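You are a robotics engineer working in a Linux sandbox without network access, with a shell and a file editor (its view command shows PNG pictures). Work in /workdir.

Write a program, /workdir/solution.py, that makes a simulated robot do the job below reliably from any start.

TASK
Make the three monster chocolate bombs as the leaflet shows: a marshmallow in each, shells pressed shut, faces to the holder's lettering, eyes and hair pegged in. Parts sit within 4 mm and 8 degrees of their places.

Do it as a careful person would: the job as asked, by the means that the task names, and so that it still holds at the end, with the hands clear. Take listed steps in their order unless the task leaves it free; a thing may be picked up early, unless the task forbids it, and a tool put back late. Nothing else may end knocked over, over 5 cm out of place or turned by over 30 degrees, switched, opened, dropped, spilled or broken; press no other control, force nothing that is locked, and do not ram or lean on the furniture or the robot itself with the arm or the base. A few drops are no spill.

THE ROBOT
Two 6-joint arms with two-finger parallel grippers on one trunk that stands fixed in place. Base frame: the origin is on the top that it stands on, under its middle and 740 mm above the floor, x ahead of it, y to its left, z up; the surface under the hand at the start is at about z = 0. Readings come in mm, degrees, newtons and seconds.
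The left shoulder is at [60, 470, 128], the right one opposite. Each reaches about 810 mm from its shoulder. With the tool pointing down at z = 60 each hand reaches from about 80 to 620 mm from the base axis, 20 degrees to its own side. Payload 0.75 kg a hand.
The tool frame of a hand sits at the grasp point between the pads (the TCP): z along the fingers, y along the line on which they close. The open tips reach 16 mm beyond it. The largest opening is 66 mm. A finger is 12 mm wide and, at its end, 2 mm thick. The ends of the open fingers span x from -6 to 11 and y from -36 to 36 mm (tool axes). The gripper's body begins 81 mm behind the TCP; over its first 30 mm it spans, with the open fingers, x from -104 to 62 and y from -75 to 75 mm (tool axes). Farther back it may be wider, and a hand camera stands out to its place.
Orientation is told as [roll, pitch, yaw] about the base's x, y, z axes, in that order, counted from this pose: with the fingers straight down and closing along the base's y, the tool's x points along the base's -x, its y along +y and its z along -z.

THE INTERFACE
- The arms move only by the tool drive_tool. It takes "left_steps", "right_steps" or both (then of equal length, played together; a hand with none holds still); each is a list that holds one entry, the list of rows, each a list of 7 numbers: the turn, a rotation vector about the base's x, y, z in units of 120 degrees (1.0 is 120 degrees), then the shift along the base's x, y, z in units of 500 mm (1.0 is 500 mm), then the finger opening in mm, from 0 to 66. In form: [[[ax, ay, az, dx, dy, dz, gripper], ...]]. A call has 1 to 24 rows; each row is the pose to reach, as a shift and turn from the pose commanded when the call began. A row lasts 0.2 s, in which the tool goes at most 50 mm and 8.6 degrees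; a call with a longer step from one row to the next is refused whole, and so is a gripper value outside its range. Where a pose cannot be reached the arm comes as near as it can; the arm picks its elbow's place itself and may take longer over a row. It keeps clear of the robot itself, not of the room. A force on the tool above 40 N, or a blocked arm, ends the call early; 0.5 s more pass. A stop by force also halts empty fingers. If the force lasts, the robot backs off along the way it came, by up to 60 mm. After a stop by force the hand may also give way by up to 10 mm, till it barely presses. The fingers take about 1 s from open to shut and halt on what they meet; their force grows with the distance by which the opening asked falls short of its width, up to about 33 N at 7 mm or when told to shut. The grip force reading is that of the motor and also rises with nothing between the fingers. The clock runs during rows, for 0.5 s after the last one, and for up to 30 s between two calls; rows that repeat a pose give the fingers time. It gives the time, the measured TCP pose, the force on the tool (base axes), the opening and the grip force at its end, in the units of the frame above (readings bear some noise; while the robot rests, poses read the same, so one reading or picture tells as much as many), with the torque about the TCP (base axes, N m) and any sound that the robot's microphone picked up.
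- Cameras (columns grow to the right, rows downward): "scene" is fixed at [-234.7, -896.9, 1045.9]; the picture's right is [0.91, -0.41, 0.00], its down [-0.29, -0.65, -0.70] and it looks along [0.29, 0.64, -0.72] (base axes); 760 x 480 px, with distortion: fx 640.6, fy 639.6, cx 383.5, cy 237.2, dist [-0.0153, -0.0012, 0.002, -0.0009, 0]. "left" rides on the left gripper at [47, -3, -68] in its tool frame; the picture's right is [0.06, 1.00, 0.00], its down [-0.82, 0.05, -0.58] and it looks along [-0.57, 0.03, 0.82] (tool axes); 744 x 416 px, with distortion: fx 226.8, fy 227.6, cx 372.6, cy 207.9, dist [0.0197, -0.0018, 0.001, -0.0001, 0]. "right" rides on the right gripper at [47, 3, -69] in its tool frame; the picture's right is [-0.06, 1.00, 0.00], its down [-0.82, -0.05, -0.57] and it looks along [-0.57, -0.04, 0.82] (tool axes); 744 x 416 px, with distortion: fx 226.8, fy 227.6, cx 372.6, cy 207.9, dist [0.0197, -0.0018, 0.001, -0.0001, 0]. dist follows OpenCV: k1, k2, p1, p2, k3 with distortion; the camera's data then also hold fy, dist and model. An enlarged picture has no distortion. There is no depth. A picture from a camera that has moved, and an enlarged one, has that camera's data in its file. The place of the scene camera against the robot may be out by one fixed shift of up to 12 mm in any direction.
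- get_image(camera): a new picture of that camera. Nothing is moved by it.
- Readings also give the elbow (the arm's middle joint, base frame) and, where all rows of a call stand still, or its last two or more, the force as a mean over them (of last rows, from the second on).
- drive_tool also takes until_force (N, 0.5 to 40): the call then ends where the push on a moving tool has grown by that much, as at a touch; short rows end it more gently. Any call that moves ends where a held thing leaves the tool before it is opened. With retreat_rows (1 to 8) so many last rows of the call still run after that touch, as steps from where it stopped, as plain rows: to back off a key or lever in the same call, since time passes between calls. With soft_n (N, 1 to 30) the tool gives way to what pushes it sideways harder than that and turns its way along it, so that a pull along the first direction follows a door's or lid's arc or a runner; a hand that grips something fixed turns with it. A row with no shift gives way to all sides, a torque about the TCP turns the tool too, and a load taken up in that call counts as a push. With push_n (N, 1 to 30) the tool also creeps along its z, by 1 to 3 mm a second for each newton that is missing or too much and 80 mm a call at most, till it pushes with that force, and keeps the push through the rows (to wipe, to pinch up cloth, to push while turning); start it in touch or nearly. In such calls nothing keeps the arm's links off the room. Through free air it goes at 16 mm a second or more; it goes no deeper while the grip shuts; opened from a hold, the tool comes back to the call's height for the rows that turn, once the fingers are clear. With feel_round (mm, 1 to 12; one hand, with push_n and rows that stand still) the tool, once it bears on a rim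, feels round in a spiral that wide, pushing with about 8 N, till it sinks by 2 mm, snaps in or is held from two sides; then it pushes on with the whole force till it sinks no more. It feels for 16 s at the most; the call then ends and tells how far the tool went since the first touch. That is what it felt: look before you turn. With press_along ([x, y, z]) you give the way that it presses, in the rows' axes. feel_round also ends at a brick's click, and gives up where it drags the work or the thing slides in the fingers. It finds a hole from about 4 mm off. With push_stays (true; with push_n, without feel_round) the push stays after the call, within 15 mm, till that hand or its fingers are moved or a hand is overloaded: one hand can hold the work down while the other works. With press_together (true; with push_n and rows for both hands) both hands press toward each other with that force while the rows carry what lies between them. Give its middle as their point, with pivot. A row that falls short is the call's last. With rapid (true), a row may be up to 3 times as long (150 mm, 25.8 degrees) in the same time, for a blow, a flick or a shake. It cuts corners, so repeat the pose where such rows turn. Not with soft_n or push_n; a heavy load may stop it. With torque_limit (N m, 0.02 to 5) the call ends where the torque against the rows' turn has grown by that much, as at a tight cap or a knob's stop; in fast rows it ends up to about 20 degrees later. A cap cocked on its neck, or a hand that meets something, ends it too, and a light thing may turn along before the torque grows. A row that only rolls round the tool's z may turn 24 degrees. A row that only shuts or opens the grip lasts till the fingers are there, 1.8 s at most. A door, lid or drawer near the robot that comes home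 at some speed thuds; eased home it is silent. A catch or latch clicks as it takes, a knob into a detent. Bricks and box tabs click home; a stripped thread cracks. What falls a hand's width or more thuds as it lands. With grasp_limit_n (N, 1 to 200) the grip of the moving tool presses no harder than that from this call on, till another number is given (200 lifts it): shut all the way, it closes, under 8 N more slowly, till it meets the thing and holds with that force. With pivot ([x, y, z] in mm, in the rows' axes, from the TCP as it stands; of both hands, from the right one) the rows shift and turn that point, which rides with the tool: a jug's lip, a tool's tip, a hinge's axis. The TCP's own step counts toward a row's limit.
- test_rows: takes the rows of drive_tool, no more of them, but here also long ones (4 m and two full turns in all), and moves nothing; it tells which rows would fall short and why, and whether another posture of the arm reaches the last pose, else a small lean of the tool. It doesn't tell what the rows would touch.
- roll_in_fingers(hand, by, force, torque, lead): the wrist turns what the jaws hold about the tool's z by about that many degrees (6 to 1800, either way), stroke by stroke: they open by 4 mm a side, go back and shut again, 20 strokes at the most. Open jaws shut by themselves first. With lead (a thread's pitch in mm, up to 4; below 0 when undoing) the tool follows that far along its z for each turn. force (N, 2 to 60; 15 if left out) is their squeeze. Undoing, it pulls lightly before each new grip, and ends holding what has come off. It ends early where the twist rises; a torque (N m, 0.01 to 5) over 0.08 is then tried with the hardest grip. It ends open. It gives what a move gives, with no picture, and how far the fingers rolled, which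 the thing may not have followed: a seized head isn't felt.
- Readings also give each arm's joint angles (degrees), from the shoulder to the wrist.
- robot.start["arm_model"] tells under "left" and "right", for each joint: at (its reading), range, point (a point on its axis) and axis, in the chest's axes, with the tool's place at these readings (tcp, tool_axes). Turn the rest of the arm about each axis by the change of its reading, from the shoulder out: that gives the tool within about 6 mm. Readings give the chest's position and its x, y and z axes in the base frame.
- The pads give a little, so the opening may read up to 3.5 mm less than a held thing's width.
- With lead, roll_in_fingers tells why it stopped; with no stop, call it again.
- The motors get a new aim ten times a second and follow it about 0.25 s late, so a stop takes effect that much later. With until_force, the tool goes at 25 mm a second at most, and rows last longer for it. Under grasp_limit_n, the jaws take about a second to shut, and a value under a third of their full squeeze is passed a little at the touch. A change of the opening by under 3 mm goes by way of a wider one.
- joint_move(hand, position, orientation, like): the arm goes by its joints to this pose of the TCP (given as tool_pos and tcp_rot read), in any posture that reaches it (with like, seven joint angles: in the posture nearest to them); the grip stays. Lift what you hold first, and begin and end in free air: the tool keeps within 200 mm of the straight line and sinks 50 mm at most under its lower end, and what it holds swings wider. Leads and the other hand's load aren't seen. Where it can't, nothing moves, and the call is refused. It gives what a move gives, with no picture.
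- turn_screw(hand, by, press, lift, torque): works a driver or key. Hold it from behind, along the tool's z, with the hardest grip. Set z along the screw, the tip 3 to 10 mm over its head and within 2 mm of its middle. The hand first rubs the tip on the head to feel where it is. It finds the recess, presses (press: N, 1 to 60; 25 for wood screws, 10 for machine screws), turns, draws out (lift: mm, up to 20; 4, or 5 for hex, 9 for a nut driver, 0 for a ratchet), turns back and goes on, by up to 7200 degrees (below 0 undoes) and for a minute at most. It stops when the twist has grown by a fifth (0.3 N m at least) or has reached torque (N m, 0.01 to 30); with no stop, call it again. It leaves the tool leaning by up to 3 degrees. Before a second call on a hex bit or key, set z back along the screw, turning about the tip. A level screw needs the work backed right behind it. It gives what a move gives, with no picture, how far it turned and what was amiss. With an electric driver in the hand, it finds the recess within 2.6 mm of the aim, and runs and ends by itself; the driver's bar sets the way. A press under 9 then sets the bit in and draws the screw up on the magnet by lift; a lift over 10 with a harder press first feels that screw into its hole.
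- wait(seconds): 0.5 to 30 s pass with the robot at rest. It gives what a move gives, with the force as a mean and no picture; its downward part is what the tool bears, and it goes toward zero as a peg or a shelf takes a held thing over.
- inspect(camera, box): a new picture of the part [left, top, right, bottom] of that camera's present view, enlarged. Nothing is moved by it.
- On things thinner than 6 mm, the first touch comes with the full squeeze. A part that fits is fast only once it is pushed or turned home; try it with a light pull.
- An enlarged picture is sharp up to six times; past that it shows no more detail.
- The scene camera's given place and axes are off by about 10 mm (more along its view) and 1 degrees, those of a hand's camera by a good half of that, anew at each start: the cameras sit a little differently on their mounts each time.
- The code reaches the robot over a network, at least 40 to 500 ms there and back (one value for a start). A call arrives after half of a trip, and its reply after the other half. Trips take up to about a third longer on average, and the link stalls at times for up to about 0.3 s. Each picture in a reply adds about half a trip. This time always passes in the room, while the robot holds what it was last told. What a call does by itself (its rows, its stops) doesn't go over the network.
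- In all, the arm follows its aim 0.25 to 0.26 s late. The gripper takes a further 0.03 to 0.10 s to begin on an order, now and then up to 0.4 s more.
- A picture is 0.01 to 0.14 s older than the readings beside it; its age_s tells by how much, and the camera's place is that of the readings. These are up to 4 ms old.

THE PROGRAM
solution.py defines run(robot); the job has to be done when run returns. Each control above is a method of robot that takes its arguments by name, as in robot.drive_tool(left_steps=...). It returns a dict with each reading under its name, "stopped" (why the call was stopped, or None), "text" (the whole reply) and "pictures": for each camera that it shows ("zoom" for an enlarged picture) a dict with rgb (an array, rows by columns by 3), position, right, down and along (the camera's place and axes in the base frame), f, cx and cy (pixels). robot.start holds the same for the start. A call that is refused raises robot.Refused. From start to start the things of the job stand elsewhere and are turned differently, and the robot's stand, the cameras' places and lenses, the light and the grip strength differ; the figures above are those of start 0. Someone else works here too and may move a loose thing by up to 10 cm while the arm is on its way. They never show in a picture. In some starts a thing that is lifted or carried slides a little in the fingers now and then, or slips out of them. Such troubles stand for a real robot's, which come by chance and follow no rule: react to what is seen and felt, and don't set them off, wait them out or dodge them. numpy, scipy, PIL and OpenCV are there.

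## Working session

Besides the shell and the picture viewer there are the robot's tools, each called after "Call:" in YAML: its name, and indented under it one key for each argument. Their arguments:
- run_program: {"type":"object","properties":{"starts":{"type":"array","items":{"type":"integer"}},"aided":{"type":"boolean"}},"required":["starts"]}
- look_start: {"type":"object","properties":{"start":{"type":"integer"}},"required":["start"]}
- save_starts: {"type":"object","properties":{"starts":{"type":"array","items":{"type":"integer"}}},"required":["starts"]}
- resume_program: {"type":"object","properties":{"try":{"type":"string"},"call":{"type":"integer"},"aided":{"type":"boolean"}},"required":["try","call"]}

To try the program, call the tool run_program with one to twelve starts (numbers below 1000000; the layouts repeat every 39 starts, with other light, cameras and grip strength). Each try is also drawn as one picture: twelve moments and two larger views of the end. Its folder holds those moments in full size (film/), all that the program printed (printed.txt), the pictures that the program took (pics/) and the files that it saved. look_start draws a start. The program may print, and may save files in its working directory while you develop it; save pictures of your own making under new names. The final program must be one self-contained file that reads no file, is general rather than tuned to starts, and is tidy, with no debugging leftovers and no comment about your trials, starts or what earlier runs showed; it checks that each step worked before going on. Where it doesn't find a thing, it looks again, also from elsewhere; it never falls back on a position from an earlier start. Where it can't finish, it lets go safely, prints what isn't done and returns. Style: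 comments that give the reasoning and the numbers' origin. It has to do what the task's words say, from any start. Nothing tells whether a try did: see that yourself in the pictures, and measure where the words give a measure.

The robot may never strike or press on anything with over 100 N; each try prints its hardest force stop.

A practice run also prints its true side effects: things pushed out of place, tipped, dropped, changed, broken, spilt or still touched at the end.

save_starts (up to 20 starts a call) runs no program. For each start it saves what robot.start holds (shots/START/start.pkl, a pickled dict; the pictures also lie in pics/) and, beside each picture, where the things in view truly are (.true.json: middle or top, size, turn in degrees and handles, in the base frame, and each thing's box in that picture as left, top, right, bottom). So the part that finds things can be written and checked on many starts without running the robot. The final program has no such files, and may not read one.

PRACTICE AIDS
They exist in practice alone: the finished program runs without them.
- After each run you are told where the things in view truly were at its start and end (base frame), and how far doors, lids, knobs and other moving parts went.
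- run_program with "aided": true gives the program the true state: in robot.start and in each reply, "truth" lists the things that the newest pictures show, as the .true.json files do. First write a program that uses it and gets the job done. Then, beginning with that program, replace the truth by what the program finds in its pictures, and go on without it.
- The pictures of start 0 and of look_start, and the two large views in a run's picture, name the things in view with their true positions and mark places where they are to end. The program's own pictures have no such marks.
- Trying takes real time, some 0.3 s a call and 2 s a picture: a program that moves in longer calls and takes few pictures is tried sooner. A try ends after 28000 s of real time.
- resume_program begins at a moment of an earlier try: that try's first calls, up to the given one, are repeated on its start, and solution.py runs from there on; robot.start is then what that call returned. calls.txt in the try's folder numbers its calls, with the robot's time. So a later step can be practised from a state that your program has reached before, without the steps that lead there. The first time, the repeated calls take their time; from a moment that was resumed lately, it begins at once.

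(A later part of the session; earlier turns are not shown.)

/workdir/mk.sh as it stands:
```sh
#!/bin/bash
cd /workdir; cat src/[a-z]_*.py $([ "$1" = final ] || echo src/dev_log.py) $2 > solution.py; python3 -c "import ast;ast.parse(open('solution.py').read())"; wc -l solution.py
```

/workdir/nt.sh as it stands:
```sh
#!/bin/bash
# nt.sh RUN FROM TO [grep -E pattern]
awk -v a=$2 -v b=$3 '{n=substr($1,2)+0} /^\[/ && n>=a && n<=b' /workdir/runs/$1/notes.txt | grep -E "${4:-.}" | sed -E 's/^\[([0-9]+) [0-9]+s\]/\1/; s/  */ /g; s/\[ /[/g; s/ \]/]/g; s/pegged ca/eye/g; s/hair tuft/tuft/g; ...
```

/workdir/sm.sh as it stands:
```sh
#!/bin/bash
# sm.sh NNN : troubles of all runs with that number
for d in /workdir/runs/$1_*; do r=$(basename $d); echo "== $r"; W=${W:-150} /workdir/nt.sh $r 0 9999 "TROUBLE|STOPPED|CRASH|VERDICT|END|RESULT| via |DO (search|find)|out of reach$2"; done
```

```bash
cd /workdir; cat src/j_job.py; ./mk.sh
```

```text
# ---------------------------------------------------------------- the job

# The shells snap shut at 5 to 10 N; the press is repeated harder if that is not heard.
PRESSES = (12, 17, 22)
# The fingertips go this much deeper round a face than the planning, which keeps them clear of the ground.
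SINK = 2.3
# Where a peg is tried next if it meets no hole, along and across the camera's line of sight.
PECKS = np.array([[0, 0], [0, 0], [1.7, 0], [-1.7, 0], [0, 1.5], [0, -1.5]])


def recipe(world):
    """The seats of all parts, in the leaflet's order of steps."""
    # A shell's x is where the mouth goes: toward the lettering, on the holder's -y side.
    bowls = [Seat(world, BOWLS[colour], HOLDER, shift(case + 2.3 * Z) @ turn(Z, -90), 4) for colour, case in zip(COLOURS, CASES)]
    fillings = [Seat(world, MARSHMALLOWS, bowl, shift(9 * Z)) for bowl in bowls]
    faces = [Seat(world, FACES[colour], bowl, shift(BOWL_HEIGHT * Z), LIP, TOUCH) for colour, bowl in zip(COLOURS, bowls)]
    pegs = [Seat(world, kind, face, shift(socket - PEG_LENGTH * Z), PEG_LENGTH, TOUCH)
            for kind, sockets in ((EYES, SOCKETS[:2]), (TUFTS, SOCKETS[2:])) for face in faces for socket in sockets]
    return bowls + fillings + faces + pegs


class Job(Scout):
    """Fills the seats one by one.

    A step that fails raises Trouble and leaves notes for recover(): leads are places where a
    lost part may be, and doubted is a base that did not look as expected.
    """

    def __init__(self, robot):
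        super().__init__(robot)
        self.seats, self.leads = recipe(self.world), []
        self.carrier = self.taken_at = self.doubted = self.vouched = None
        self.upset = False

    def loose(self, kind):
        return [part for part in self.world.parts if part.kind.stands_for is kind and all(part is not seat.part for seat in self.seats)]

    def seats_on(self, base):
        return [seat for seat in self.seats if seat.base is base]

    def lose(self, part, why, foot=None):
        """Forget a part that is not where it should be, and note where to look for it."""
        point = part.centre
        point[2] = SPOT_HEIGHT + (self.world.floor(point[None])[0] if foot is None else foot)
        self.leads.append(Spot(part.kind.family, point, 1))
        self.world.parts.remove(part)
        self.held = None
        return Trouble(f'the {part.kind.name} {why}')

    # ------------------------------------------------------------ checking

    def match(self, base, view, lean=1.5):
        """Refit a slab, or the shell in a seat with the parts on it masked. False if it is not there."""
        if not isinstance(base, Seat):
            slabs = self.world.slabs
            T, agreement = fit(base, slabs[base], [view], (3, 2, 1.5, 1), np.array([2, 2, 0.3, 0.01, 0.01, 0.2]))
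            if agreement > 0.5:
                slabs[base] = shift([*T[:2, 3], slabs[base][2, 3]]) @ turn(Z, heading(T[:3, 0]))
            return agreement > 0.5
        shell, clear = base.part, view.clear.copy()
        filled = [seat for seat in self.seats_on(base) if seat.part]
        for seat in filled:
            view.hide(apply(seat.part.pose, seat.kind.shape.points), 1)
        upright = tipped_to(shift((base.pose[2, 3] - shell.pose[2, 3]) * Z) @ shell.pose, Z)
        T, agreement = refit(shell.kind, upright, view, [2, 2, 1], [lean, lean, 4] if shell.kind.faced else [0.5, 0.5, 0.01])
        view.clear = clear
        if sound(shell.kind, agreement):
            for seat in filled:
                seat.part.pose = T @ inverse(shell.pose) @ seat.part.pose
            shell.pose = T
        return sound(shell.kind, agreement)

    def recheck(self, seat):
        """Look with free hands at a seated shell, and see which pegs a face really has."""
        shell, views = seat.part, []
        top = apply(shell.pose, [(shell.kind.top + 12) * Z])[0]
        for _ in range(3):
            views.append(self.look_from(top, 12, views, apply(shell.pose, shell.kind.bounds * [1.1, 1.1, 1.5]), 160))
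            if self.match(seat, views[-1], 4):
                break
        else:
            return False
        for socket in self.seats_on(seat) * shell.kind.faced:
            filled = upright_in(socket, views[-1])
            if socket.part and not filled:
                print('Trouble:', self.lose(socket.part, 'is not straight in its socket', socket.pose[2, 3] + 4))
                socket.part = None
            elif filled and not socket.part:
                self.world.parts = [part for part in self.world.parts if norm(place(part.pose) - place(socket.pose)) > 7]
                self.world.parts.append(Part(socket.kind, socket.pose))
                socket.take(self.world.parts[-1])
        return True

    def settle_doubt(self, base):
        """Find out what has become of a slab or a seated shell; the holder may have been moved."""
        if base is BOARD:
            self.find_slab(BOARD)
        elif base is HOLDER or not self.recheck(base):
            move = self.find_slab(HOLDER)
            for seat in self.seats:
                if seat.part:
                    seat.part.pose = move @ seat.part.pose
            if base is not HOLDER and not self.recheck(base) and not any(seat.part for seat in self.seats_on(base)):
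                part, base.part = base.part, None
                raise self.lose(part, 'has left its place', base.pose[2, 3] + base.kind.foot)
        self.vouched = base

    # ------------------------------------------------------------ picking

    def plan(self, goal):
        """The first leg toward filling a seat.

        Like parts are shared out among the like seats so that few need a detour, which counts as 12.
        """
        parts = self.loose(goal.kind)
        seats = [goal] + [seat for seat in self.seats if seat.kind is goal.kind and seat is not goal and not seat.part and self.ready(seat)]
        legs = [[first_leg(self.world, self.arms, part, seat, False) for part in parts] for seat in seats[:len(parts)]]
        costs = np.minimum([[leg.cost for leg in row] for row in legs], 12)
        # Easy parts go first, which makes room round the others.
        costs[0] *= 1.1
        leg = legs[0][linear_sum_assignment(costs)[1][0]]
        for part in sorted(parts, key=lambda part: part is not leg.part):
            if leg.cost > (8 if part is leg.part else 99):
                leg = first_leg(self.world, self.arms, part, goal, True)
        if not np.isfinite(leg.cost):
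            raise self.lose(parts[0], 'cannot be taken as it seems to lie')
        return leg

    def grasp(self, arm, part, tool):
        """Come down on a part and close the fingers. False if they do not hold its width."""
        # A face is held by its form only below its rim, so the fingers go nearly to the ground.
        tool = shift(-SINK * part.kind.faced * Z) @ tool
        arm.descend(tool, 1.3)
        if arm.above(tool) < -2.5:
            # A joint has broken free of its friction and let the hand sink too deep.
            arm.descend(tool, 1.3)
        if arm.above(tool) < 5:
            arm.grip(0, grasp_limit_n=part.kind.force)
        part.hold = inverse(arm.pose) @ part.pose
        part.hold[1, 3] -= apply(part.hold, [part.kind.middle])[0, 1]
        if self.holding(arm, part):
            return True
        arm.grip(opening_for(part.kind))
        return False

    @staticmethod
    def holding(arm, part):
        """The pads give, so the gap reads up to 3.5 mm less than the width."""
        return -5.5 < arm.gap - part.kind.width < 2

    def pick(self, leg):
        """Take a part as planned, having looked once more where it is."""
        part, arm, kind = leg.part, leg.arm, leg.part.kind
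        foot = apply(part.pose, kind.shape.points)[:, 2].min()
        self.travel(arm, arm.reach(shift(HOVER * Z) @ part.pose @ leg.grasp), opening_for(kind), part)
        if not follow(part, self.look(arm, apply(part.pose, kind.bounds * 1.35))):
            raise self.lose(part, 'is no longer where it was', foot)
        if not self.grasp(arm, part, part.pose @ leg.grasp):
            raise self.lose(part, 'was not between the fingers as it should be', foot)
        self.held, self.carrier, self.taken_at, arm.snapped = part, arm, arm.pose, False
        self.rise(arm)

    def put_back(self):
        """Return the held part to where it came from, to be looked at anew; unless it has fallen."""
        part, arm = self.held, self.carrier
        arm.grip(0)
        if not self.holding(arm, part):
            part.pose = arm.pose @ part.hold
            self.lose(part, 'has slipped')
            return
        self.rise(arm, 15)
        self.travel(arm, arm.reach(shift(HOVER * Z) @ self.taken_at), part=part)
        arm.descend(self.taken_at, 2)
        arm.grip(opening_for(part.kind))
        self.lose(part, 'was put back', apply(part.pose, part.kind.shape.points)[:, 2].min())

    # ------------------------------------------------------------ placing

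    def cheapest(self, arm, tools, opening, part, degrees=100):
        """The least awkward of these tool poses; turning the hand by so many degrees costs 1."""
        costs = working_costs(self.world, arm, tools, opening, part) + norm(rotation_between(arm.pose, tools)) / degrees
        if not np.isfinite(costs.min()):
            raise Trouble(f'the hand finds no room for its work on the {part.kind.name}')
        return tools[costs.argmin()]

    def tool_for(self, arm, seat, degrees):
        """A tool pose that puts the held part on its seat; a round part may take any spin."""
        part, spins = self.held, np.zeros(1)
        if not part.kind.faced:
            spins = level_spins(seat.pose, 7.5) + 90 - heading(part.hold[1, :3])
        target = seat.pose @ turn(Z, spins)
        if part.kind is MARSHMALLOWS:
            target = np.r_[target, target @ shift(2 * part.kind.middle) @ turn(turn(Z, heading(part.hold[1, :3]))[:3, 0], 180)]
        return self.cheapest(arm, target @ inverse(part.hold), opening_for(part.kind, True), part, degrees)

    def stand_off(self, arm, tool, seat):
        """A posture above a tool pose, drawn back till the camera sees the seat clear of the held part."""
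        part = self.held
        tools = shift((HOVER + seat.entry - 6) * Z - np.arange(0, 61, 4)[:, None] * unit(tool[:3, 0] * [1, 1, 0])) @ tool
        points = np.r_[HAND_BODY, finger_points(arm.gap), apply(part.hold, part.kind.bounds)]
        able = (arm.leeway(arm.solve(tools)) > 0) & (self.world.clearance(apply(tools, points), [part]).min(1) > 5)
        held, placed = (apply(T @ part.hold, [part.kind.middle])[..., 0, :] - place(arm.mount) for T in (np.eye(4), inverse(tools) @ tool))
        apart = heading(placed[:, [2, 0]]) - heading(held[[2, 0]])
        return arm.reach(tools[np.argmin(abs(apart - (11.5 + 0.26 * part.kind.width)) + 99 * ~able + 0.01 * np.arange(len(tools)))])

    def surroundings(self, seat):
        """Points that a picture should hold to show a seat and what it belongs to."""
        if isinstance(seat.base, Seat):
            return apply(seat.base.part.pose, seat.base.kind.bounds * 1.1)
        return apply(seat.pose, ring(20 if seat.base is MAT else 65, 0, 12))

    def line_up(self, arm, seat):
        """Bring the held part near a seat, look how it is held and where the seat is; returns the tool's goal."""
        part = self.held
        for _ in range(2):
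            tool = self.tool_for(arm, seat, 100)
            self.travel(arm, self.stand_off(arm, tool, seat), part=part)
            view = self.look(arm, np.r_[apply(arm.pose @ part.hold, part.kind.bounds * 1.2), self.surroundings(seat)])
            if not self.holding(arm, part) or not check_hold(part, view):
                raise Trouble(f'the {part.kind.name} is not in the fingers as it was')
            view.hide(apply(view.tool @ part.hold, part.kind.shape.points), 1)
            if seat.base is not MAT and not self.match(seat.base, view) and seat.base is not self.vouched:
                self.doubted = seat.base
                self.world.mishaps.append(tool)
                raise Trouble(f'the place for the {part.kind.name} is not as it was')
            tool = self.tool_for(arm, seat, 8)
            # What the camera has measured holds only for nearly the same posture.
            if norm(rotation_between(arm.pose, tool)) < 12:
                break
        return tool

    def lead_in(self, arm, seat):
        """Lower the held part into its seat. If it lands on the rim, lift it, look and try again."""
        for tries, peck in enumerate(PECKS[:None if seat.kind.pegged else 3]):
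            tool = self.line_up(arm, seat)
            tool = shift(unit(tool[:3, :2].T * [1, 1, 0]).T @ peck) @ tool
            if seat.force:
                arm.descend(shift((seat.entry + 2) * Z) @ tool, 0.7)
                arm.bear_down(tool, seat.force)
            else:
                arm.descend(tool, 1.0)
            # Heights are good to 2 mm, seldom worse; a peg on the rim stands 8 mm too high.
            if arm.snapped or arm.above(tool) < (2.5 if seat.kind.pegged and not tries else 4.2 + SINK * seat.kind.faced):
                return
            self.rise(arm)
        self.world.mishaps.append(tool)
        self.doubted = None if seat.base is MAT else seat.base
        raise Trouble(f'the {seat.kind.name} does not go in')

    def put(self, arm, seat):
        """Set the held part on a seat, let go, and look whether it has stayed there."""
        part, kind = self.held, self.held.kind
        self.lead_in(arm, seat)
        arm.grip(opening_for(kind, True))
        self.held, part.pose = None, seat.pose
        self.rise(arm)
        part.shut = arm.snapped and kind.faced
        view = self.look(arm, np.r_[apply(part.pose, kind.bounds * 1.35), self.surroundings(seat)])
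        if kind.pegged and isinstance(seat.base, Seat):
            if not covered(seat, view):
                self.doubted = seat.base
                raise self.lose(part, 'did not stay in its socket', seat.pose[2, 3] + 4)
        elif not follow(part, view) and not part.shut:
            raise self.lose(part, 'did not stay as it was put', apply(part.pose, kind.shape.points)[:, 2].min())
        if kind is MARSHMALLOWS and isinstance(seat.base, Seat):
            view.hide(apply(part.pose, kind.shape.points), 1)
            self.match(seat.base, view)

    def tip_over(self, arm, seat):
        """Let an overturned shell go where it can fall upright; it then has to be found anew."""
        part = self.held
        tool = self.tool_for(arm, seat, 100)
        self.travel(arm, arm.reach(shift(HOVER * Z) @ tool), part=part)
        arm.descend(tool, 3)
        arm.grip(OPEN)
        self.rise(arm)
        # It rolls on by about its radius, the way that its axis swings.
        part.pose = shift(place(seat.pose) - SHELL * axis_of(seat.pose) * [1, 1, 0])
        self.lose(part, 'was let go')

    def working_arm(self, tools, opening, part):
        """The arm and the tool pose, out of these, that suit best."""
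        costs = [working_costs(self.world, arm, tools, opening, part).min() + self.parked(arm) for arm in self.arms]
        arm = self.arms[np.argmin(costs)]
        return arm, self.cheapest(arm, tools, opening, part)

    def press_shut(self, face, seat):
        """Press on a face's crown with the closed fingertips till the shells are heard to snap."""
        for force in PRESSES:
            if face.shut:
                break
            turns = downward(*grid(np.arange(0, 360, 15), np.arange(-30, 31, 10)).T)
            arm, tool = self.working_arm(shift(place(face.pose) + (SHELL + 0.5) * Z) @ turns @ shift(-TIP), 2, face)
            self.travel(arm, arm.reach(shift(HOVER * Z) @ tool), 2)
            before = place(face.pose)
            if not follow(face, self.look(arm, apply(face.pose, face.kind.bounds * 1.2))):
                self.world.mishaps.append(tool)
                continue
            tool, arm.snapped = shift(place(face.pose) - before) @ tool, False
            arm.descend(shift(3 * Z) @ tool, 1.0)
            arm.bear_down(tool, force)
            self.rise(arm)
            # Shells that sit flush after the hardest press have snapped unheard.
            face.shut = arm.snapped or (force == PRESSES[-1] and place(face.pose)[2] < place(seat.pose)[2] + 1.5)
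        return face.shut

    def straighten(self, seat):
        """Turn a finished bomb in its case till it faces the lettering; the pegs tend to turn it."""
        face = seat.part
        for _ in range(5):
            if not self.recheck(seat):
                self.settle_doubt(seat)
            target = seat.base.pose @ seat.offset
            off, turns = (place(face.pose) - place(target)) * [1, 1, 0], rotation_between(target, face.pose)
            if abs(turns[2]) < 3 and norm(turns[:2]) < 5.5 and norm(off) < 3.5:
                return True
            arm, tool = self.working_arm(face.pose @ grasps(face.kind, np.arange(0, 360, 15)), OPEN, face)
            grasp = inverse(face.pose) @ tool
            self.travel(arm, arm.reach(shift(HOVER * Z) @ tool), OPEN)
            self.match(seat, self.look(arm, apply(face.pose, face.kind.bounds * 1.3)), 4)
            if self.grasp(arm, face, face.pose @ grasp):
                # It is barely lifted, so that it cannot fall.
                spot = place(face.pose) - off * (norm(off) > 2.5) + Z
                arm.drive([arm.reach(shift(spot - place(target)) @ target @ inverse(face.hold))], pace=0.15, push=0)
                move = arm.pose @ face.hold @ inverse(face.pose)
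                arm.grip(OPEN)
                for part in [face] + [socket.part for socket in self.seats_on(seat) if socket.part]:
                    part.pose = move @ part.pose
            self.rise(arm)
        return False

    # ------------------------------------------------------------ the course of the work

    def recover(self):
        """After any trouble: free the hand, take it clear, and look for whatever is in doubt."""
        if self.held:
            self.put_back()
        for arm in self.arms:
            if self.upset and not self.parked(arm):
                self.rise(arm)
        self.upset = False
        if self.doubted:
            base, self.doubted = self.doubted, None
            self.settle_doubt(base)
        while self.leads:
            lead = self.leads.pop()
            if self.lacking(lead.family):
                self.examine(lead)
            if self.lacking(lead.family):
                self.take_stock(self.views_round(lead.point), lead.point)

    def advance(self, goal):
        """One step toward filling a seat: accept a part that sits there, look for one, or move one."""
        if goal.part or not self.ready(goal):
            return
        parts = self.loose(goal.kind)
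        there = next((part for part in parts if part.shut or goal.holds(part)), None)
        if there and (not goal.kind.faced or self.press_shut(there, goal)):
            goal.take(there)
            self.vouched = None
        elif parts:
            leg = self.plan(goal)
            tool = leg.part.pose @ leg.grasp
            try:
                self.pick(leg)
                (self.tip_over if leg.part.kind.rights_at else self.put)(leg.arm, leg.seat)
            except Trouble:
                self.world.mishaps.append(tool)
                raise
        else:
            # One of the loose parts may have been taken for something else, so start afresh.
            for kind in KINDS:
                if kind.family == goal.kind.family and self.rounds:
                    self.world.parts = [part for part in self.world.parts if part not in self.loose(kind)]
            self.search_all()

    def ready(self, seat):
        """Whether the earlier steps on this seat's bomb are done."""
        if not isinstance(seat.base, Seat):
            return True
        return bool(seat.base.part) and (not seat.kind.faced or bool(self.seats_on(seat.base)[0].part))

    def attempt(self, step, *arguments):
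        """Do a step with free hands and fresh knowledge; report any trouble and leave it to the next.

        A ValueError comes from a fit that has nothing to go on.
        """
        try:
            self.recover()
            return step(*arguments)
        except (Trouble, ValueError) as trouble:
            print('Trouble:', trouble)
            self.upset = True

    def build(self):
        """Fill all seats in order, then true up the bombs. Returns what is left undone."""
        faces, crooked = [seat for seat in self.seats if seat.kind.faced], []
        for _ in range(3):
            for seat in self.seats:
                for _ in range(12):
                    if not seat.part and self.ready(seat) and (self.rounds < 5 or self.leads or self.loose(seat.kind)):
                        self.attempt(self.advance, seat)
            crooked = [seat for seat in faces if seat.part and not self.attempt(self.straighten, seat)]
            if all(seat.part for seat in self.seats) and not crooked:
                break
        return ([f'one {seat.kind.name} is not in place' for seat in self.seats if not seat.part]
                + [f'the {seat.kind.name} is not seen to sit straight' for seat in crooked])

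    def leave(self):
        """Let go of anything still held, low down, and fold both arms away."""
        with suppress(Trouble):
            if self.held:
                self.put_back()
        with suppress(Trouble):
            if self.held:
                self.carrier.descend(shift((self.taken_at[2, 3] - self.carrier.pose[2, 3]) * Z) @ self.carrier.pose, 9)
                self.carrier.grip(OPEN)
        for arm in self.arms:
            with suppress(Trouble):
                self.park(arm)

    def work(self):
        """Do the whole job. Returns what is left undone."""
        while self.rounds < 3:
            views = self.attempt(self.calibrate)
            if views:
                self.attempt(self.take_stock, views)
                self.sought = KINDS + OVERTURNED
                return self.build()
            self.rounds += 1
        return ['the holder was not found, so nothing is built']


def run(robot):
    job = Job(robot)
    undone = job.work()
    job.leave()
    print('Not done: ' + '; '.join(undone) if undone else 'All three bombs are made.')
2179 solution.py
```

Call:
run_program:
  starts: [7,14,6,36,31,18]
  aided: true

```text
start 7: the program ran to its end; ended at 1430 s after 710 calls; force stops 0; side effects: mb hair green is still touched; picture: runs/027_start7/film.png
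truly, at the start (base frame, mm): case holder middle [220.0, 100.0, 26.0], turned 5.0 degrees; green bottom shell middle [493.0, 321.0, 12.0], turned 125.0 degrees; large marshmallow middle [434.0, -89.0, 22.0], turned -126.0 degrees; pegged candy eye middle [263.0, -348.0, 21.0], turned -99.0 degrees; pegged candy eye middle [374.0, -315.0, 21.0], turned -75.0 degrees; hair tuft middle [297.0, -312.0, 24.0], turned 76.0 degrees; orange bottom shell middle [243.0, 305.0, 24.0], turned -175.0 degrees; large marshmallow middle [426.0, -250.0, 22.0], turned -54.0 degrees; pegged candy eye middle [208.0, -94.0, 21.0], turned -62.0 degrees; pegged candy eye middle [203.0, -350.0, 21.0], turned -102.0 degrees; hair tuft middle [197.0, -165.0, 24.0], turned 109.0 degrees; purple bottom shell middle [262.0, -109.0, 24.0], turned 9.0 degrees; large marshmallow middle [405.0, 17.0, 22.0], turned -24.0 degrees; pegged candy eye middle [480.0, -261.0, 9.0], turned 78.0 degrees; hair tuft middle [388.0, -20.0, 24.0], turned 9.0 degrees; green face shell middle [350.0, 350.0, 29.0], turned 156.0 degrees
truly, at the end (base frame, mm): case holder middle [220.0, 100.0, 26.0], turned 5.0 degrees; green bottom shell middle [136.0, 94.0, 38.0], turned 129.0 degrees; pegged candy eye middle [146.0, 91.0, 78.0], turned 119.0 degrees; pegged candy eye middle [229.0, 95.0, 78.0], turned -43.0 degrees; hair tuft middle [132.0, 112.0, 119.0], turned -104.0 degrees; orange bottom shell middle [221.0, 100.0, 38.0], turned 171.0 degrees; pegged candy eye middle [314.0, 103.0, 78.0], turned -169.0 degrees; pegged candy eye middle [295.0, 106.0, 78.0], turned 140.0 degrees; hair tuft middle [197.0, -165.0, 24.0], turned 109.0 degrees; purple bottom shell middle [305.0, 109.0, 38.0], turned -5.0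 degrees; large marshmallow middle [306.0, 106.0, 45.0], turned -37.0 degrees; pegged candy eye middle [127.0, 90.0, 78.0], turned 92.0 degrees; pegged candy eye middle [211.0, 99.0, 78.0], turned -126.0 degrees; hair tuft middle [388.0, -20.0, 24.0], turned 9.0 degrees; green face shell middle [136.0, 94.0, 60.0], turned 3.0 degrees; orange face shell middle [221.0, 100.0, 60.0], turned -14.0 degrees
CRASH nd s.troubles < 10, 'dev limit'
           ^^^^^^^^^^^^^^^^^^^^^^^^^^^^^^
AssertionError: dev limit

VERDICT off (173.6, 'tuft') tilt 0 yaws [2, 29, -83] unseen 0 troubles 10

start 14: the program ran to its end; ended at 1192 s after 668 calls; force stops 0; side effects: none; picture: runs/027_start14/film.png
truly, at the start (base frame, mm): case holder middle [290.0, 8.0, 26.0], turned -90.0 degrees; green bottom shell middle [388.0, 2.0, 24.0], turned 98.0 degrees; large marshmallow middle [210.0, -144.0, 22.0], turned -51.0 degrees; pegged candy eye middle [421.0, -363.0, 21.0], turned -112.0 degrees; pegged candy eye middle [239.0, -324.0, 21.0], turned 150.0 degrees; hair tuft middle [62.0, -72.0, 8.0], turned 71.0 degrees; orange bottom shell middle [459.0, 329.0, 24.0], turned -167.0 degrees; large marshmallow middle [187.0, -290.0, 22.0], turned -109.0 degrees; pegged candy eye middle [209.0, 33.0, 21.0], turned -78.0 degrees; pegged candy eye middle [344.0, -317.0, 21.0], turned -127.0 degrees; hair tuft middle [296.0, -323.0, 19.0], turned -180.0 degrees; purple bottom shell middle [106.0, 122.0, 12.0], turned 145.0 degrees; large marshmallow middle [490.0, -262.0, 11.0], turned -89.0 degrees; pegged candy eye middle [420.0, -111.0, 21.0], turned -117.0 degrees; pegged candy eye middle [349.0, -413.0, 7.0], turned -180.0 degrees; hair tuft middle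 [170.0, -177.0, 24.0], turned 102.0 degrees
truly, at the end (base frame, mm): case holder middle [290.0, 8.0, 26.0], turned -90.0 degrees; green bottom shell middle [290.0, 91.0, 38.0], turned 90.0 degrees; large marshmallow middle [289.0, 92.0, 45.0], turned 19.0 degrees; pegged candy eye middle [286.0, 100.0, 78.0], turned 22.0 degrees; pegged candy eye middle [286.0, 17.0, 78.0], turned 129.0 degrees; hair tuft middle [304.0, 91.0, 81.0], turned -21.0 degrees; orange bottom shell middle [291.0, 7.0, 38.0], turned -171.0 degrees; pegged candy eye middle [287.0, 81.0, 78.0], turned -29.0 degrees; pegged candy eye middle [286.0, -85.0, 78.0], turned -177.0 degrees; hair tuft middle [303.0, -76.0, 81.0], turned 166.0 degrees; purple bottom shell middle [290.0, -76.0, 38.0], turned 158.0 degrees; pegged candy eye middle [286.0, -2.0, 78.0], turned 154.0 degrees; pegged candy eye middle [286.0, -66.0, 78.0], turned -175.0 degrees; hair tuft middle [304.0, 7.0, 81.0], turned 92.0 degrees; green face shell middle [290.0, 91.0, 60.0], turned -90.0 degrees; orange face shell middle [291.0, 7.0, 60.0], turned -90.0 degrees
All three bombs are made.
VERDICT off (169.0, 'marsh') tilt 0 yaws [2, -1, -1] unseen 0 troubles 3

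start 6: the program ran to its end; ended at 1393 s after 801 calls; force stops 0; side effects: none; picture: runs/027_start6/film.png
truly, at the start (base frame, mm): case holder middle [290.0, 8.0, 26.0], turned -90.0 degrees; green bottom shell middle [194.0, 110.0, 24.0], turned -102.0 degrees; large marshmallow middle [375.0, -15.0, 22.0], turned 78.0 degrees; pegged candy eye middle [324.0, -338.0, 21.0], turned 131.0 degrees; pegged candy eye middle [416.0, -208.0, 21.0], turned -68.0 degrees; hair tuft middle [156.0, -257.0, 24.0], turned -120.0 degrees; orange bottom shell middle [343.0, 310.0, 24.0], turned 45.0 degrees; large marshmallow middle [445.0, -288.0, 22.0], turned 38.0 degrees; pegged candy eye middle [321.0, -238.0, 26.0], turned 0.0 degrees; pegged candy eye middle [379.0, -269.0, 21.0], turned 169.0 degrees; hair tuft middle [143.0, -69.0, 24.0], turned 123.0 degrees; purple bottom shell middle [148.0, 205.0, 24.0], turned 46.0 degrees; large marshmallow middle [196.0, -350.0, 22.0], turned -126.0 degrees; pegged candy eye middle [328.0, -151.0, 21.0], turned 59.0 degrees; pegged candy eye middle [108.0, -33.0, 9.0], turned -21.0 degrees; hair tuft middle [113.0, -228.0, 12.0], turned -170.0 degrees
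truly, at the end (base frame, mm): case holder middle [290.0, 8.0, 26.0], turned -90.0 degrees; pegged candy eye middle [286.0, 19.0, 78.0], turned 147.0 degrees; pegged candy eye middle [285.0, -85.0, 78.0], turned -77.0 degrees; hair tuft middle [303.0, -77.0, 81.0], turned -47.0 degrees; orange bottom shell middle [289.0, 9.0, 38.0], turned 47.0 degrees; pegged candy eye middle [321.0, -238.0, 26.0], turned 0.0 degrees; pegged candy eye middle [287.0, 85.0, 78.0], turned 178.0 degrees; hair tuft middle [304.0, 94.0, 81.0], turned 157.0 degrees; purple bottom shell middle [290.0, -76.0, 38.0], turned 50.0 degrees; pegged candy eye middle [285.0, 0.0, 78.0], turned 79.0 degrees; pegged candy eye middle [287.0, 104.0, 78.0], turned 58.0 degrees; hair tuft middle [303.0, 9.0, 81.0], turned 10.0 degrees; green face shell middle [291.0, 94.0, 60.0], turned -91.0 degrees; orange face shell middle [289.0, 9.0, 60.0], turned -91.0 degrees; purple face shell middle [290.0, -76.0, 60.0], turned -91.0 degrees
Not done: one eye is not in place
VERDICT off (17.5, 'eye') tilt 0 yaws [-1, -2, 12] unseen 4 troubles 0

start 36: the program ran to its end; ended at 1129 s after 644 calls; force stops 0; side effects: none; picture: runs/027_start36/film.png
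truly, at the start (base frame, mm): case holder middle [357.0, -11.0, 26.0], turned 100.0 degrees; green bottom shell middle [422.0, 281.0, 24.0], turned 169.0 degrees; large marshmallow middle [461.0, -250.0, 22.0], turned -143.0 degrees; pegged candy eye middle [141.0, -311.0, 21.0], turned -24.0 degrees; pegged candy eye middle [234.0, -440.0, 7.0], turned 178.0 degrees; hair tuft middle [80.0, -4.0, 7.0], turned 131.0 degrees; orange bottom shell middle [106.0, 92.0, 12.0], turned 152.0 degrees; large marshmallow middle [114.0, -221.0, 11.0], turned -90.0 degrees; pegged candy eye middle [170.0, -168.0, 21.0], turned 120.0 degrees; pegged candy eye middle [171.0, -228.0, 21.0], turned 57.0 degrees; hair tuft middle [111.0, -132.0, 12.0], turned -55.0 degrees; purple bottom shell middle [297.0, 193.0, 24.0], turned 60.0 degrees; large marshmallow middle [443.0, -350.0, 22.0], turned 75.0 degrees; pegged candy eye middle [106.0, 29.0, 9.0], turned 7.0 degrees; pegged candy eye middle [460.0, -18.0, 21.0], turned 17.0 degrees; hair tuft middle [200.0, -332.0, 24.0], turned 45.0 degrees
truly, at the end (base frame, mm): case holder middle [357.0, -11.0, 26.0], turned 100.0 degrees; green bottom shell middle [370.0, -95.0, 38.0], turned 98.0 degrees; pegged candy eye middle [376.0, -103.0, 78.0], turned 27.0 degrees; pegged candy eye middle [347.0, 64.0, 78.0], turned 127.0 degrees; hair tuft middle [329.0, 70.0, 81.0], turned 93.0 degrees; orange bottom shell middle [356.0, -12.0, 38.0], turned 151.0 degrees; pegged candy eye middle [358.0, -2.0, 78.0], turned 78.0 degrees; pegged candy eye middle [373.0, -85.0, 78.0], turned 31.0 degrees; hair tuft middle [342.0, -14.0, 81.0], turned -64.0 degrees; purple bottom shell middle [342.0, 72.0, 38.0], turned 56.0 degrees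; pegged candy eye middle [344.0, 82.0, 78.0], turned 21.0 degrees; pegged candy eye middle [361.0, -20.0, 78.0], turned 89.0 degrees; hair tuft middle [357.0, -97.0, 81.0], turned -130.0 degrees; green face shell middle [370.0, -95.0, 60.0], turned 99.0 degrees; orange face shell middle [356.0, -12.0, 60.0], turned 99.0 degrees; purple face shell middle [342.0, 72.0, 60.0], turned 98.0 degrees
All three bombs are made.
VERDICT off (2.1, 'tuft') tilt 0 yaws [0, 0, 0] unseen 0 troubles 0

start 31: the program ran to its end; ended at 1170 s after 620 calls; force stops 0; side effects: none; picture: runs/027_start31/film.png
truly, at the start (base frame, mm): case holder middle [290.0, 8.0, 26.0], turned -90.0 degrees; green bottom shell middle [414.0, 9.0, 24.0], turned 22.0 degrees; large marshmallow middle [421.0, 80.0, 22.0], turned -78.0 degrees; pegged candy eye middle [476.0, -307.0, 9.0], turned -50.0 degrees; pegged candy eye middle [392.0, -121.0, 21.0], turned 15.0 degrees; hair tuft middle [149.0, -346.0, 24.0], turned 123.0 degrees; orange bottom shell middle [166.0, 63.0, 24.0], turned 6.0 degrees; large marshmallow middle [219.0, -324.0, 22.0], turned -100.0 degrees; pegged candy eye middle [460.0, -157.0, 21.0], turned -94.0 degrees; pegged candy eye middle [368.0, -79.0, 21.0], turned 43.0 degrees; hair tuft middle [96.0, -288.0, 12.0], turned 79.0 degrees; purple bottom shell middle [476.0, 293.0, 18.0], turned -14.0 degrees; large marshmallow middle [287.0, -406.0, 11.0], turned 2.0 degrees; pegged candy eye middle [150.0, -121.0, 21.0], turned 94.0 degrees; pegged candy eye middle [115.0, -19.0, 9.0], turned -128.0 degrees; hair tuft middle [155.0, -238.0, 24.0], turned -38.0 degrees
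truly, at the end (base frame, mm): case holder middle [290.0, 8.0, 26.0], turned -90.0 degrees; green bottom shell middle [291.0, 94.0, 38.0], turned 14.0 degrees; large marshmallow middle [290.0, 94.0, 45.0], turned -78.0 degrees; pegged candy eye middle [284.0, -68.0, 78.0], turned -105.0 degrees; pegged candy eye middle [287.0, 17.0, 78.0], turned 74.0 degrees; hair tuft middle [301.0, -77.0, 81.0], turned 74.0 degrees; orange bottom shell middle [291.0, 7.0, 38.0], turned 8.0 degrees; pegged candy eye middle [288.0, -2.0, 78.0], turned 175.0 degrees; pegged candy eye middle [285.0, -87.0, 78.0], turned 42.0 degrees; hair tuft middle [304.0, 93.0, 81.0], turned 23.0 degrees; purple bottom shell middle [288.0, -77.0, 38.0], turned -3.0 degrees; pegged candy eye middle [287.0, 103.0, 78.0], turned 102.0 degrees; pegged candy eye middle [287.0, 84.0, 78.0], turned 165.0 degrees; hair tuft middle [305.0, 8.0, 81.0], turned -17.0 degrees; green face shell middle [291.0, 94.0, 60.0], turned -91.0 degrees; orange face shell middle [291.0, 7.0, 60.0], turned -90.0 degrees
All three bombs are made.
VERDICT off (83.0, 'marsh') tilt 0 yaws [-1, 2, 2] unseen 0 troubles 3

start 18: the program ran to its end; ended at 1394 s after 692 calls; force stops 0; side effects: none; picture: runs/027_start18/film.png
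truly, at the start (base frame, mm): case holder middle [290.0, 8.0, 26.0], turned -90.0 degrees; green bottom shell middle [107.0, 107.0, 12.0], turned -33.0 degrees; large marshmallow middle [412.0, -102.0, 22.0], turned 30.0 degrees; pegged candy eye middle [239.0, -155.0, 21.0], turned -117.0 degrees; pegged candy eye middle [444.0, -367.0, 21.0], turned 159.0 degrees; hair tuft middle [402.0, -260.0, 19.0], turned -103.0 degrees; orange bottom shell middle [125.0, 237.0, 18.0], turned 5.0 degrees; large marshmallow middle [146.0, -333.0, 22.0], turned -146.0 degrees; pegged candy eye middle [87.0, -184.0, 9.0], turned -119.0 degrees; pegged candy eye middle [370.0, -251.0, 21.0], turned 78.0 degrees; hair tuft middle [304.0, -371.0, 24.0], turned 124.0 degrees; purple bottom shell middle [400.0, 42.0, 24.0], turned -33.0 degrees; large marshmallow middle [485.0, -254.0, 11.0], turned -90.0 degrees; pegged candy eye middle [372.0, -372.0, 21.0], turned -55.0 degrees; pegged candy eye middle [290.0, -318.0, 21.0], turned 25.0 degrees; hair tuft middle [423.0, -278.0, 24.0], turned 22.0 degrees
truly, at the end (base frame, mm): case holder middle [290.0, 8.0, 26.0], turned -90.0 degrees; green bottom shell middle [291.0, 94.0, 38.0], turned -35.0 degrees; pegged candy eye middle [287.0, 103.0, 78.0], turned 39.0 degrees; pegged candy eye middle [287.0, 84.0, 78.0], turned 152.0 degrees; hair tuft middle [304.0, 93.0, 81.0], turned 153.0 degrees; orange bottom shell middle [289.0, 8.0, 38.0], turned 9.0 degrees; pegged candy eye middle [285.0, -88.0, 78.0], turned -141.0 degrees; pegged candy eye middle [285.0, -69.0, 78.0], turned -76.0 degrees; hair tuft middle [302.0, -78.0, 81.0], turned -170.0 degrees; purple bottom shell middle [289.0, -78.0, 38.0], turned -90.0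 degrees; pegged candy eye middle [285.0, 17.0, 78.0], turned -18.0 degrees; pegged candy eye middle [284.0, -2.0, 78.0], turned 172.0 degrees; hair tuft middle [302.0, 7.0, 81.0], turned 46.0 degrees; green face shell middle [291.0, 94.0, 60.0], turned -92.0 degrees; orange face shell middle [289.0, 8.0, 60.0], turned -92.0 degrees; purple face shell middle [289.0, -78.0, 60.0], turned -89.0 degrees
All three bombs are made.
VERDICT off (85.0, 'marsh') tilt 0 yaws [-1, -2, 1] unseen 0 troubles 3
```

```bash
cd /workdir; W=230 ./sm.sh 027
```

```text
== 027_start14
139 TROUBLE the gB is no longer where it was
238 PLAN mm [494 -258 11] tilt 89 cost 7.4 right lean 46 via [428.7 -312.9 12] tilt 0.0@0 yaw -0 1.6s
308 STOPPED stopped in row 11 (left hand): the held thing left the tool; the commanded pose is now the measured one
308 TROUBLE stopped in row 11 (left hand): the held thing left the tool; the commanded pose is now the measured one
331 STOPPED stopped in row 6 (left hand): the held thing left the tool; the commanded pose is now the measured one
331 TROUBLE stopped in row 6 (left hand): the held thing left the tool; the commanded pose is now the measured one
667 RESULT All threeBmbs are made.
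667 VERDICT off (169.0, 'marsh') tilt 0 yaws [2, -1, -1] unseen 0 troubles 3
667 END 1313s real, 74s cpu
== 027_start18
185 TROUBLE the mm is no longer where it was
232 PLAN mm [482 -251 12] tilt 89 cost 7.4 right lean 39 via [172.3 -91.8 12] tilt 0.0@0 yaw 0 1.6s
447 PLAN eye [369 -252 21] tilt 124 cost 8 right lean 19 via [424.3 -348.3 19.4] tilt 90.0@90 yaw 90 2.0s
449 TROUBLE the eye is no longer where it was
452 PLAN eye [84 -183 8] tilt 180 cost 13.4 right lean 45 via [424.3 -348.3 19.4] tilt 90.0@90 yaw 90 2.1s
491 PLAN eye [370 -250 21] tilt 180 cost 13.4 right lean 45 via [424.3 -348.3 19.4] tilt 90.0@90 yaw 90 1.7s
535 PLAN tuft [408 -259 20] tilt 87 cost 11.1 right lean 12 via [172.1 -78.1 19.4] tilt 90.0@90 yaw 90 3.5s
545 TROUBLE the tuft is not in the fingers as it was
557 PLAN tuft [400 -262 20] tilt 89 cost 8.3 right lean 8 via [179.1 50.2 19.4] tilt 90.0@135 yaw 135 3.5s
573 PLAN tuft [173 56 17] tilt 87 cost 9.2 left lean 3 via [418.7 348.9 19.4] tilt 90.0@90 yaw 90 3.5s
589 PLAN tuft [418 361 17] tilt 93 cost 9.9 left lean 3 via [418.7 348.9 19.4] tilt 90.0@90 yaw 90 3.6s
691 RESULT All threeBmbs are made.
691 VERDICT off (85.0, 'marsh') tilt 0 yaws [-1, -2, 1] unseen 0 troubles 3
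691 END 1517s real, 95s cpu
== 027_start31
172 TROUBLE there is no free way for the left hand
185 TROUBLE there is no free way for the left hand
480 PLAN tuft [103 -286 12] tilt 180 cost 14.3 left lean 52 via [428.4 350.8 19.3] tilt 90.0@90 yaw 90 3.3s
492 TROUBLE the hand finds no room for its work on the tuft
506 PLAN tuft [102 -285 11] tilt 180 cost 15.6 right lean 45 via [181.2 -125.7 19.3] tilt 90.0@90 yaw 90 3.7s
619 RESULT All threeBmbs are made.
619 VERDICT off (83.0, 'marsh') tilt 0 yaws [-1, 2, 2] unseen 0 troubles 3
619 END 1303s real, 77s cpu
== 027_start36
643 RESULT All threeBmbs are made.
643 VERDICT off (2.1, 'tuft') tilt 0 yaws [0, 0, 0] unseen 0 troubles 0
643 END 1304s real, 67s cpu
== 027_start6
454 DO search_all
492 DO search_all
550 DO search_all
583 DO search_all
621 DO search_all
800 RESULT Not done: one eye is not in place
800 VERDICT off (17.5, 'eye') tilt 0 yaws [-1, -2, 12] unseen 4 troubles 0
800 END 1497s real, 91s cpu
== 027_start7
160 TROUBLE the oB is not in the fingers as it was
501 TROUBLE the hand finds no room for its work on the tuft
536 TROUBLE the hand finds no room for its work on the tuft
559 TROUBLE the hand finds no room for its work on the tuft
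589 TROUBLE the tuft is no longer where it was
605 TROUBLE the hand finds no room for its work on the tuft
639 TROUBLE the hand finds no room for its work on the tuft
662 TROUBLE the hand finds no room for its work on the tuft
686 TROUBLE the hand finds no room for its work on the tuft
709 TROUBLE the hand finds no room for its work on the tuft
709 CRASH ion.py", line 2022, in build
709 VERDICT off (173.6, 'tuft') tilt 0 yaws [2, 29, -83] unseen 0 troubles 10
709 END 1523s real, 112s cpu
```

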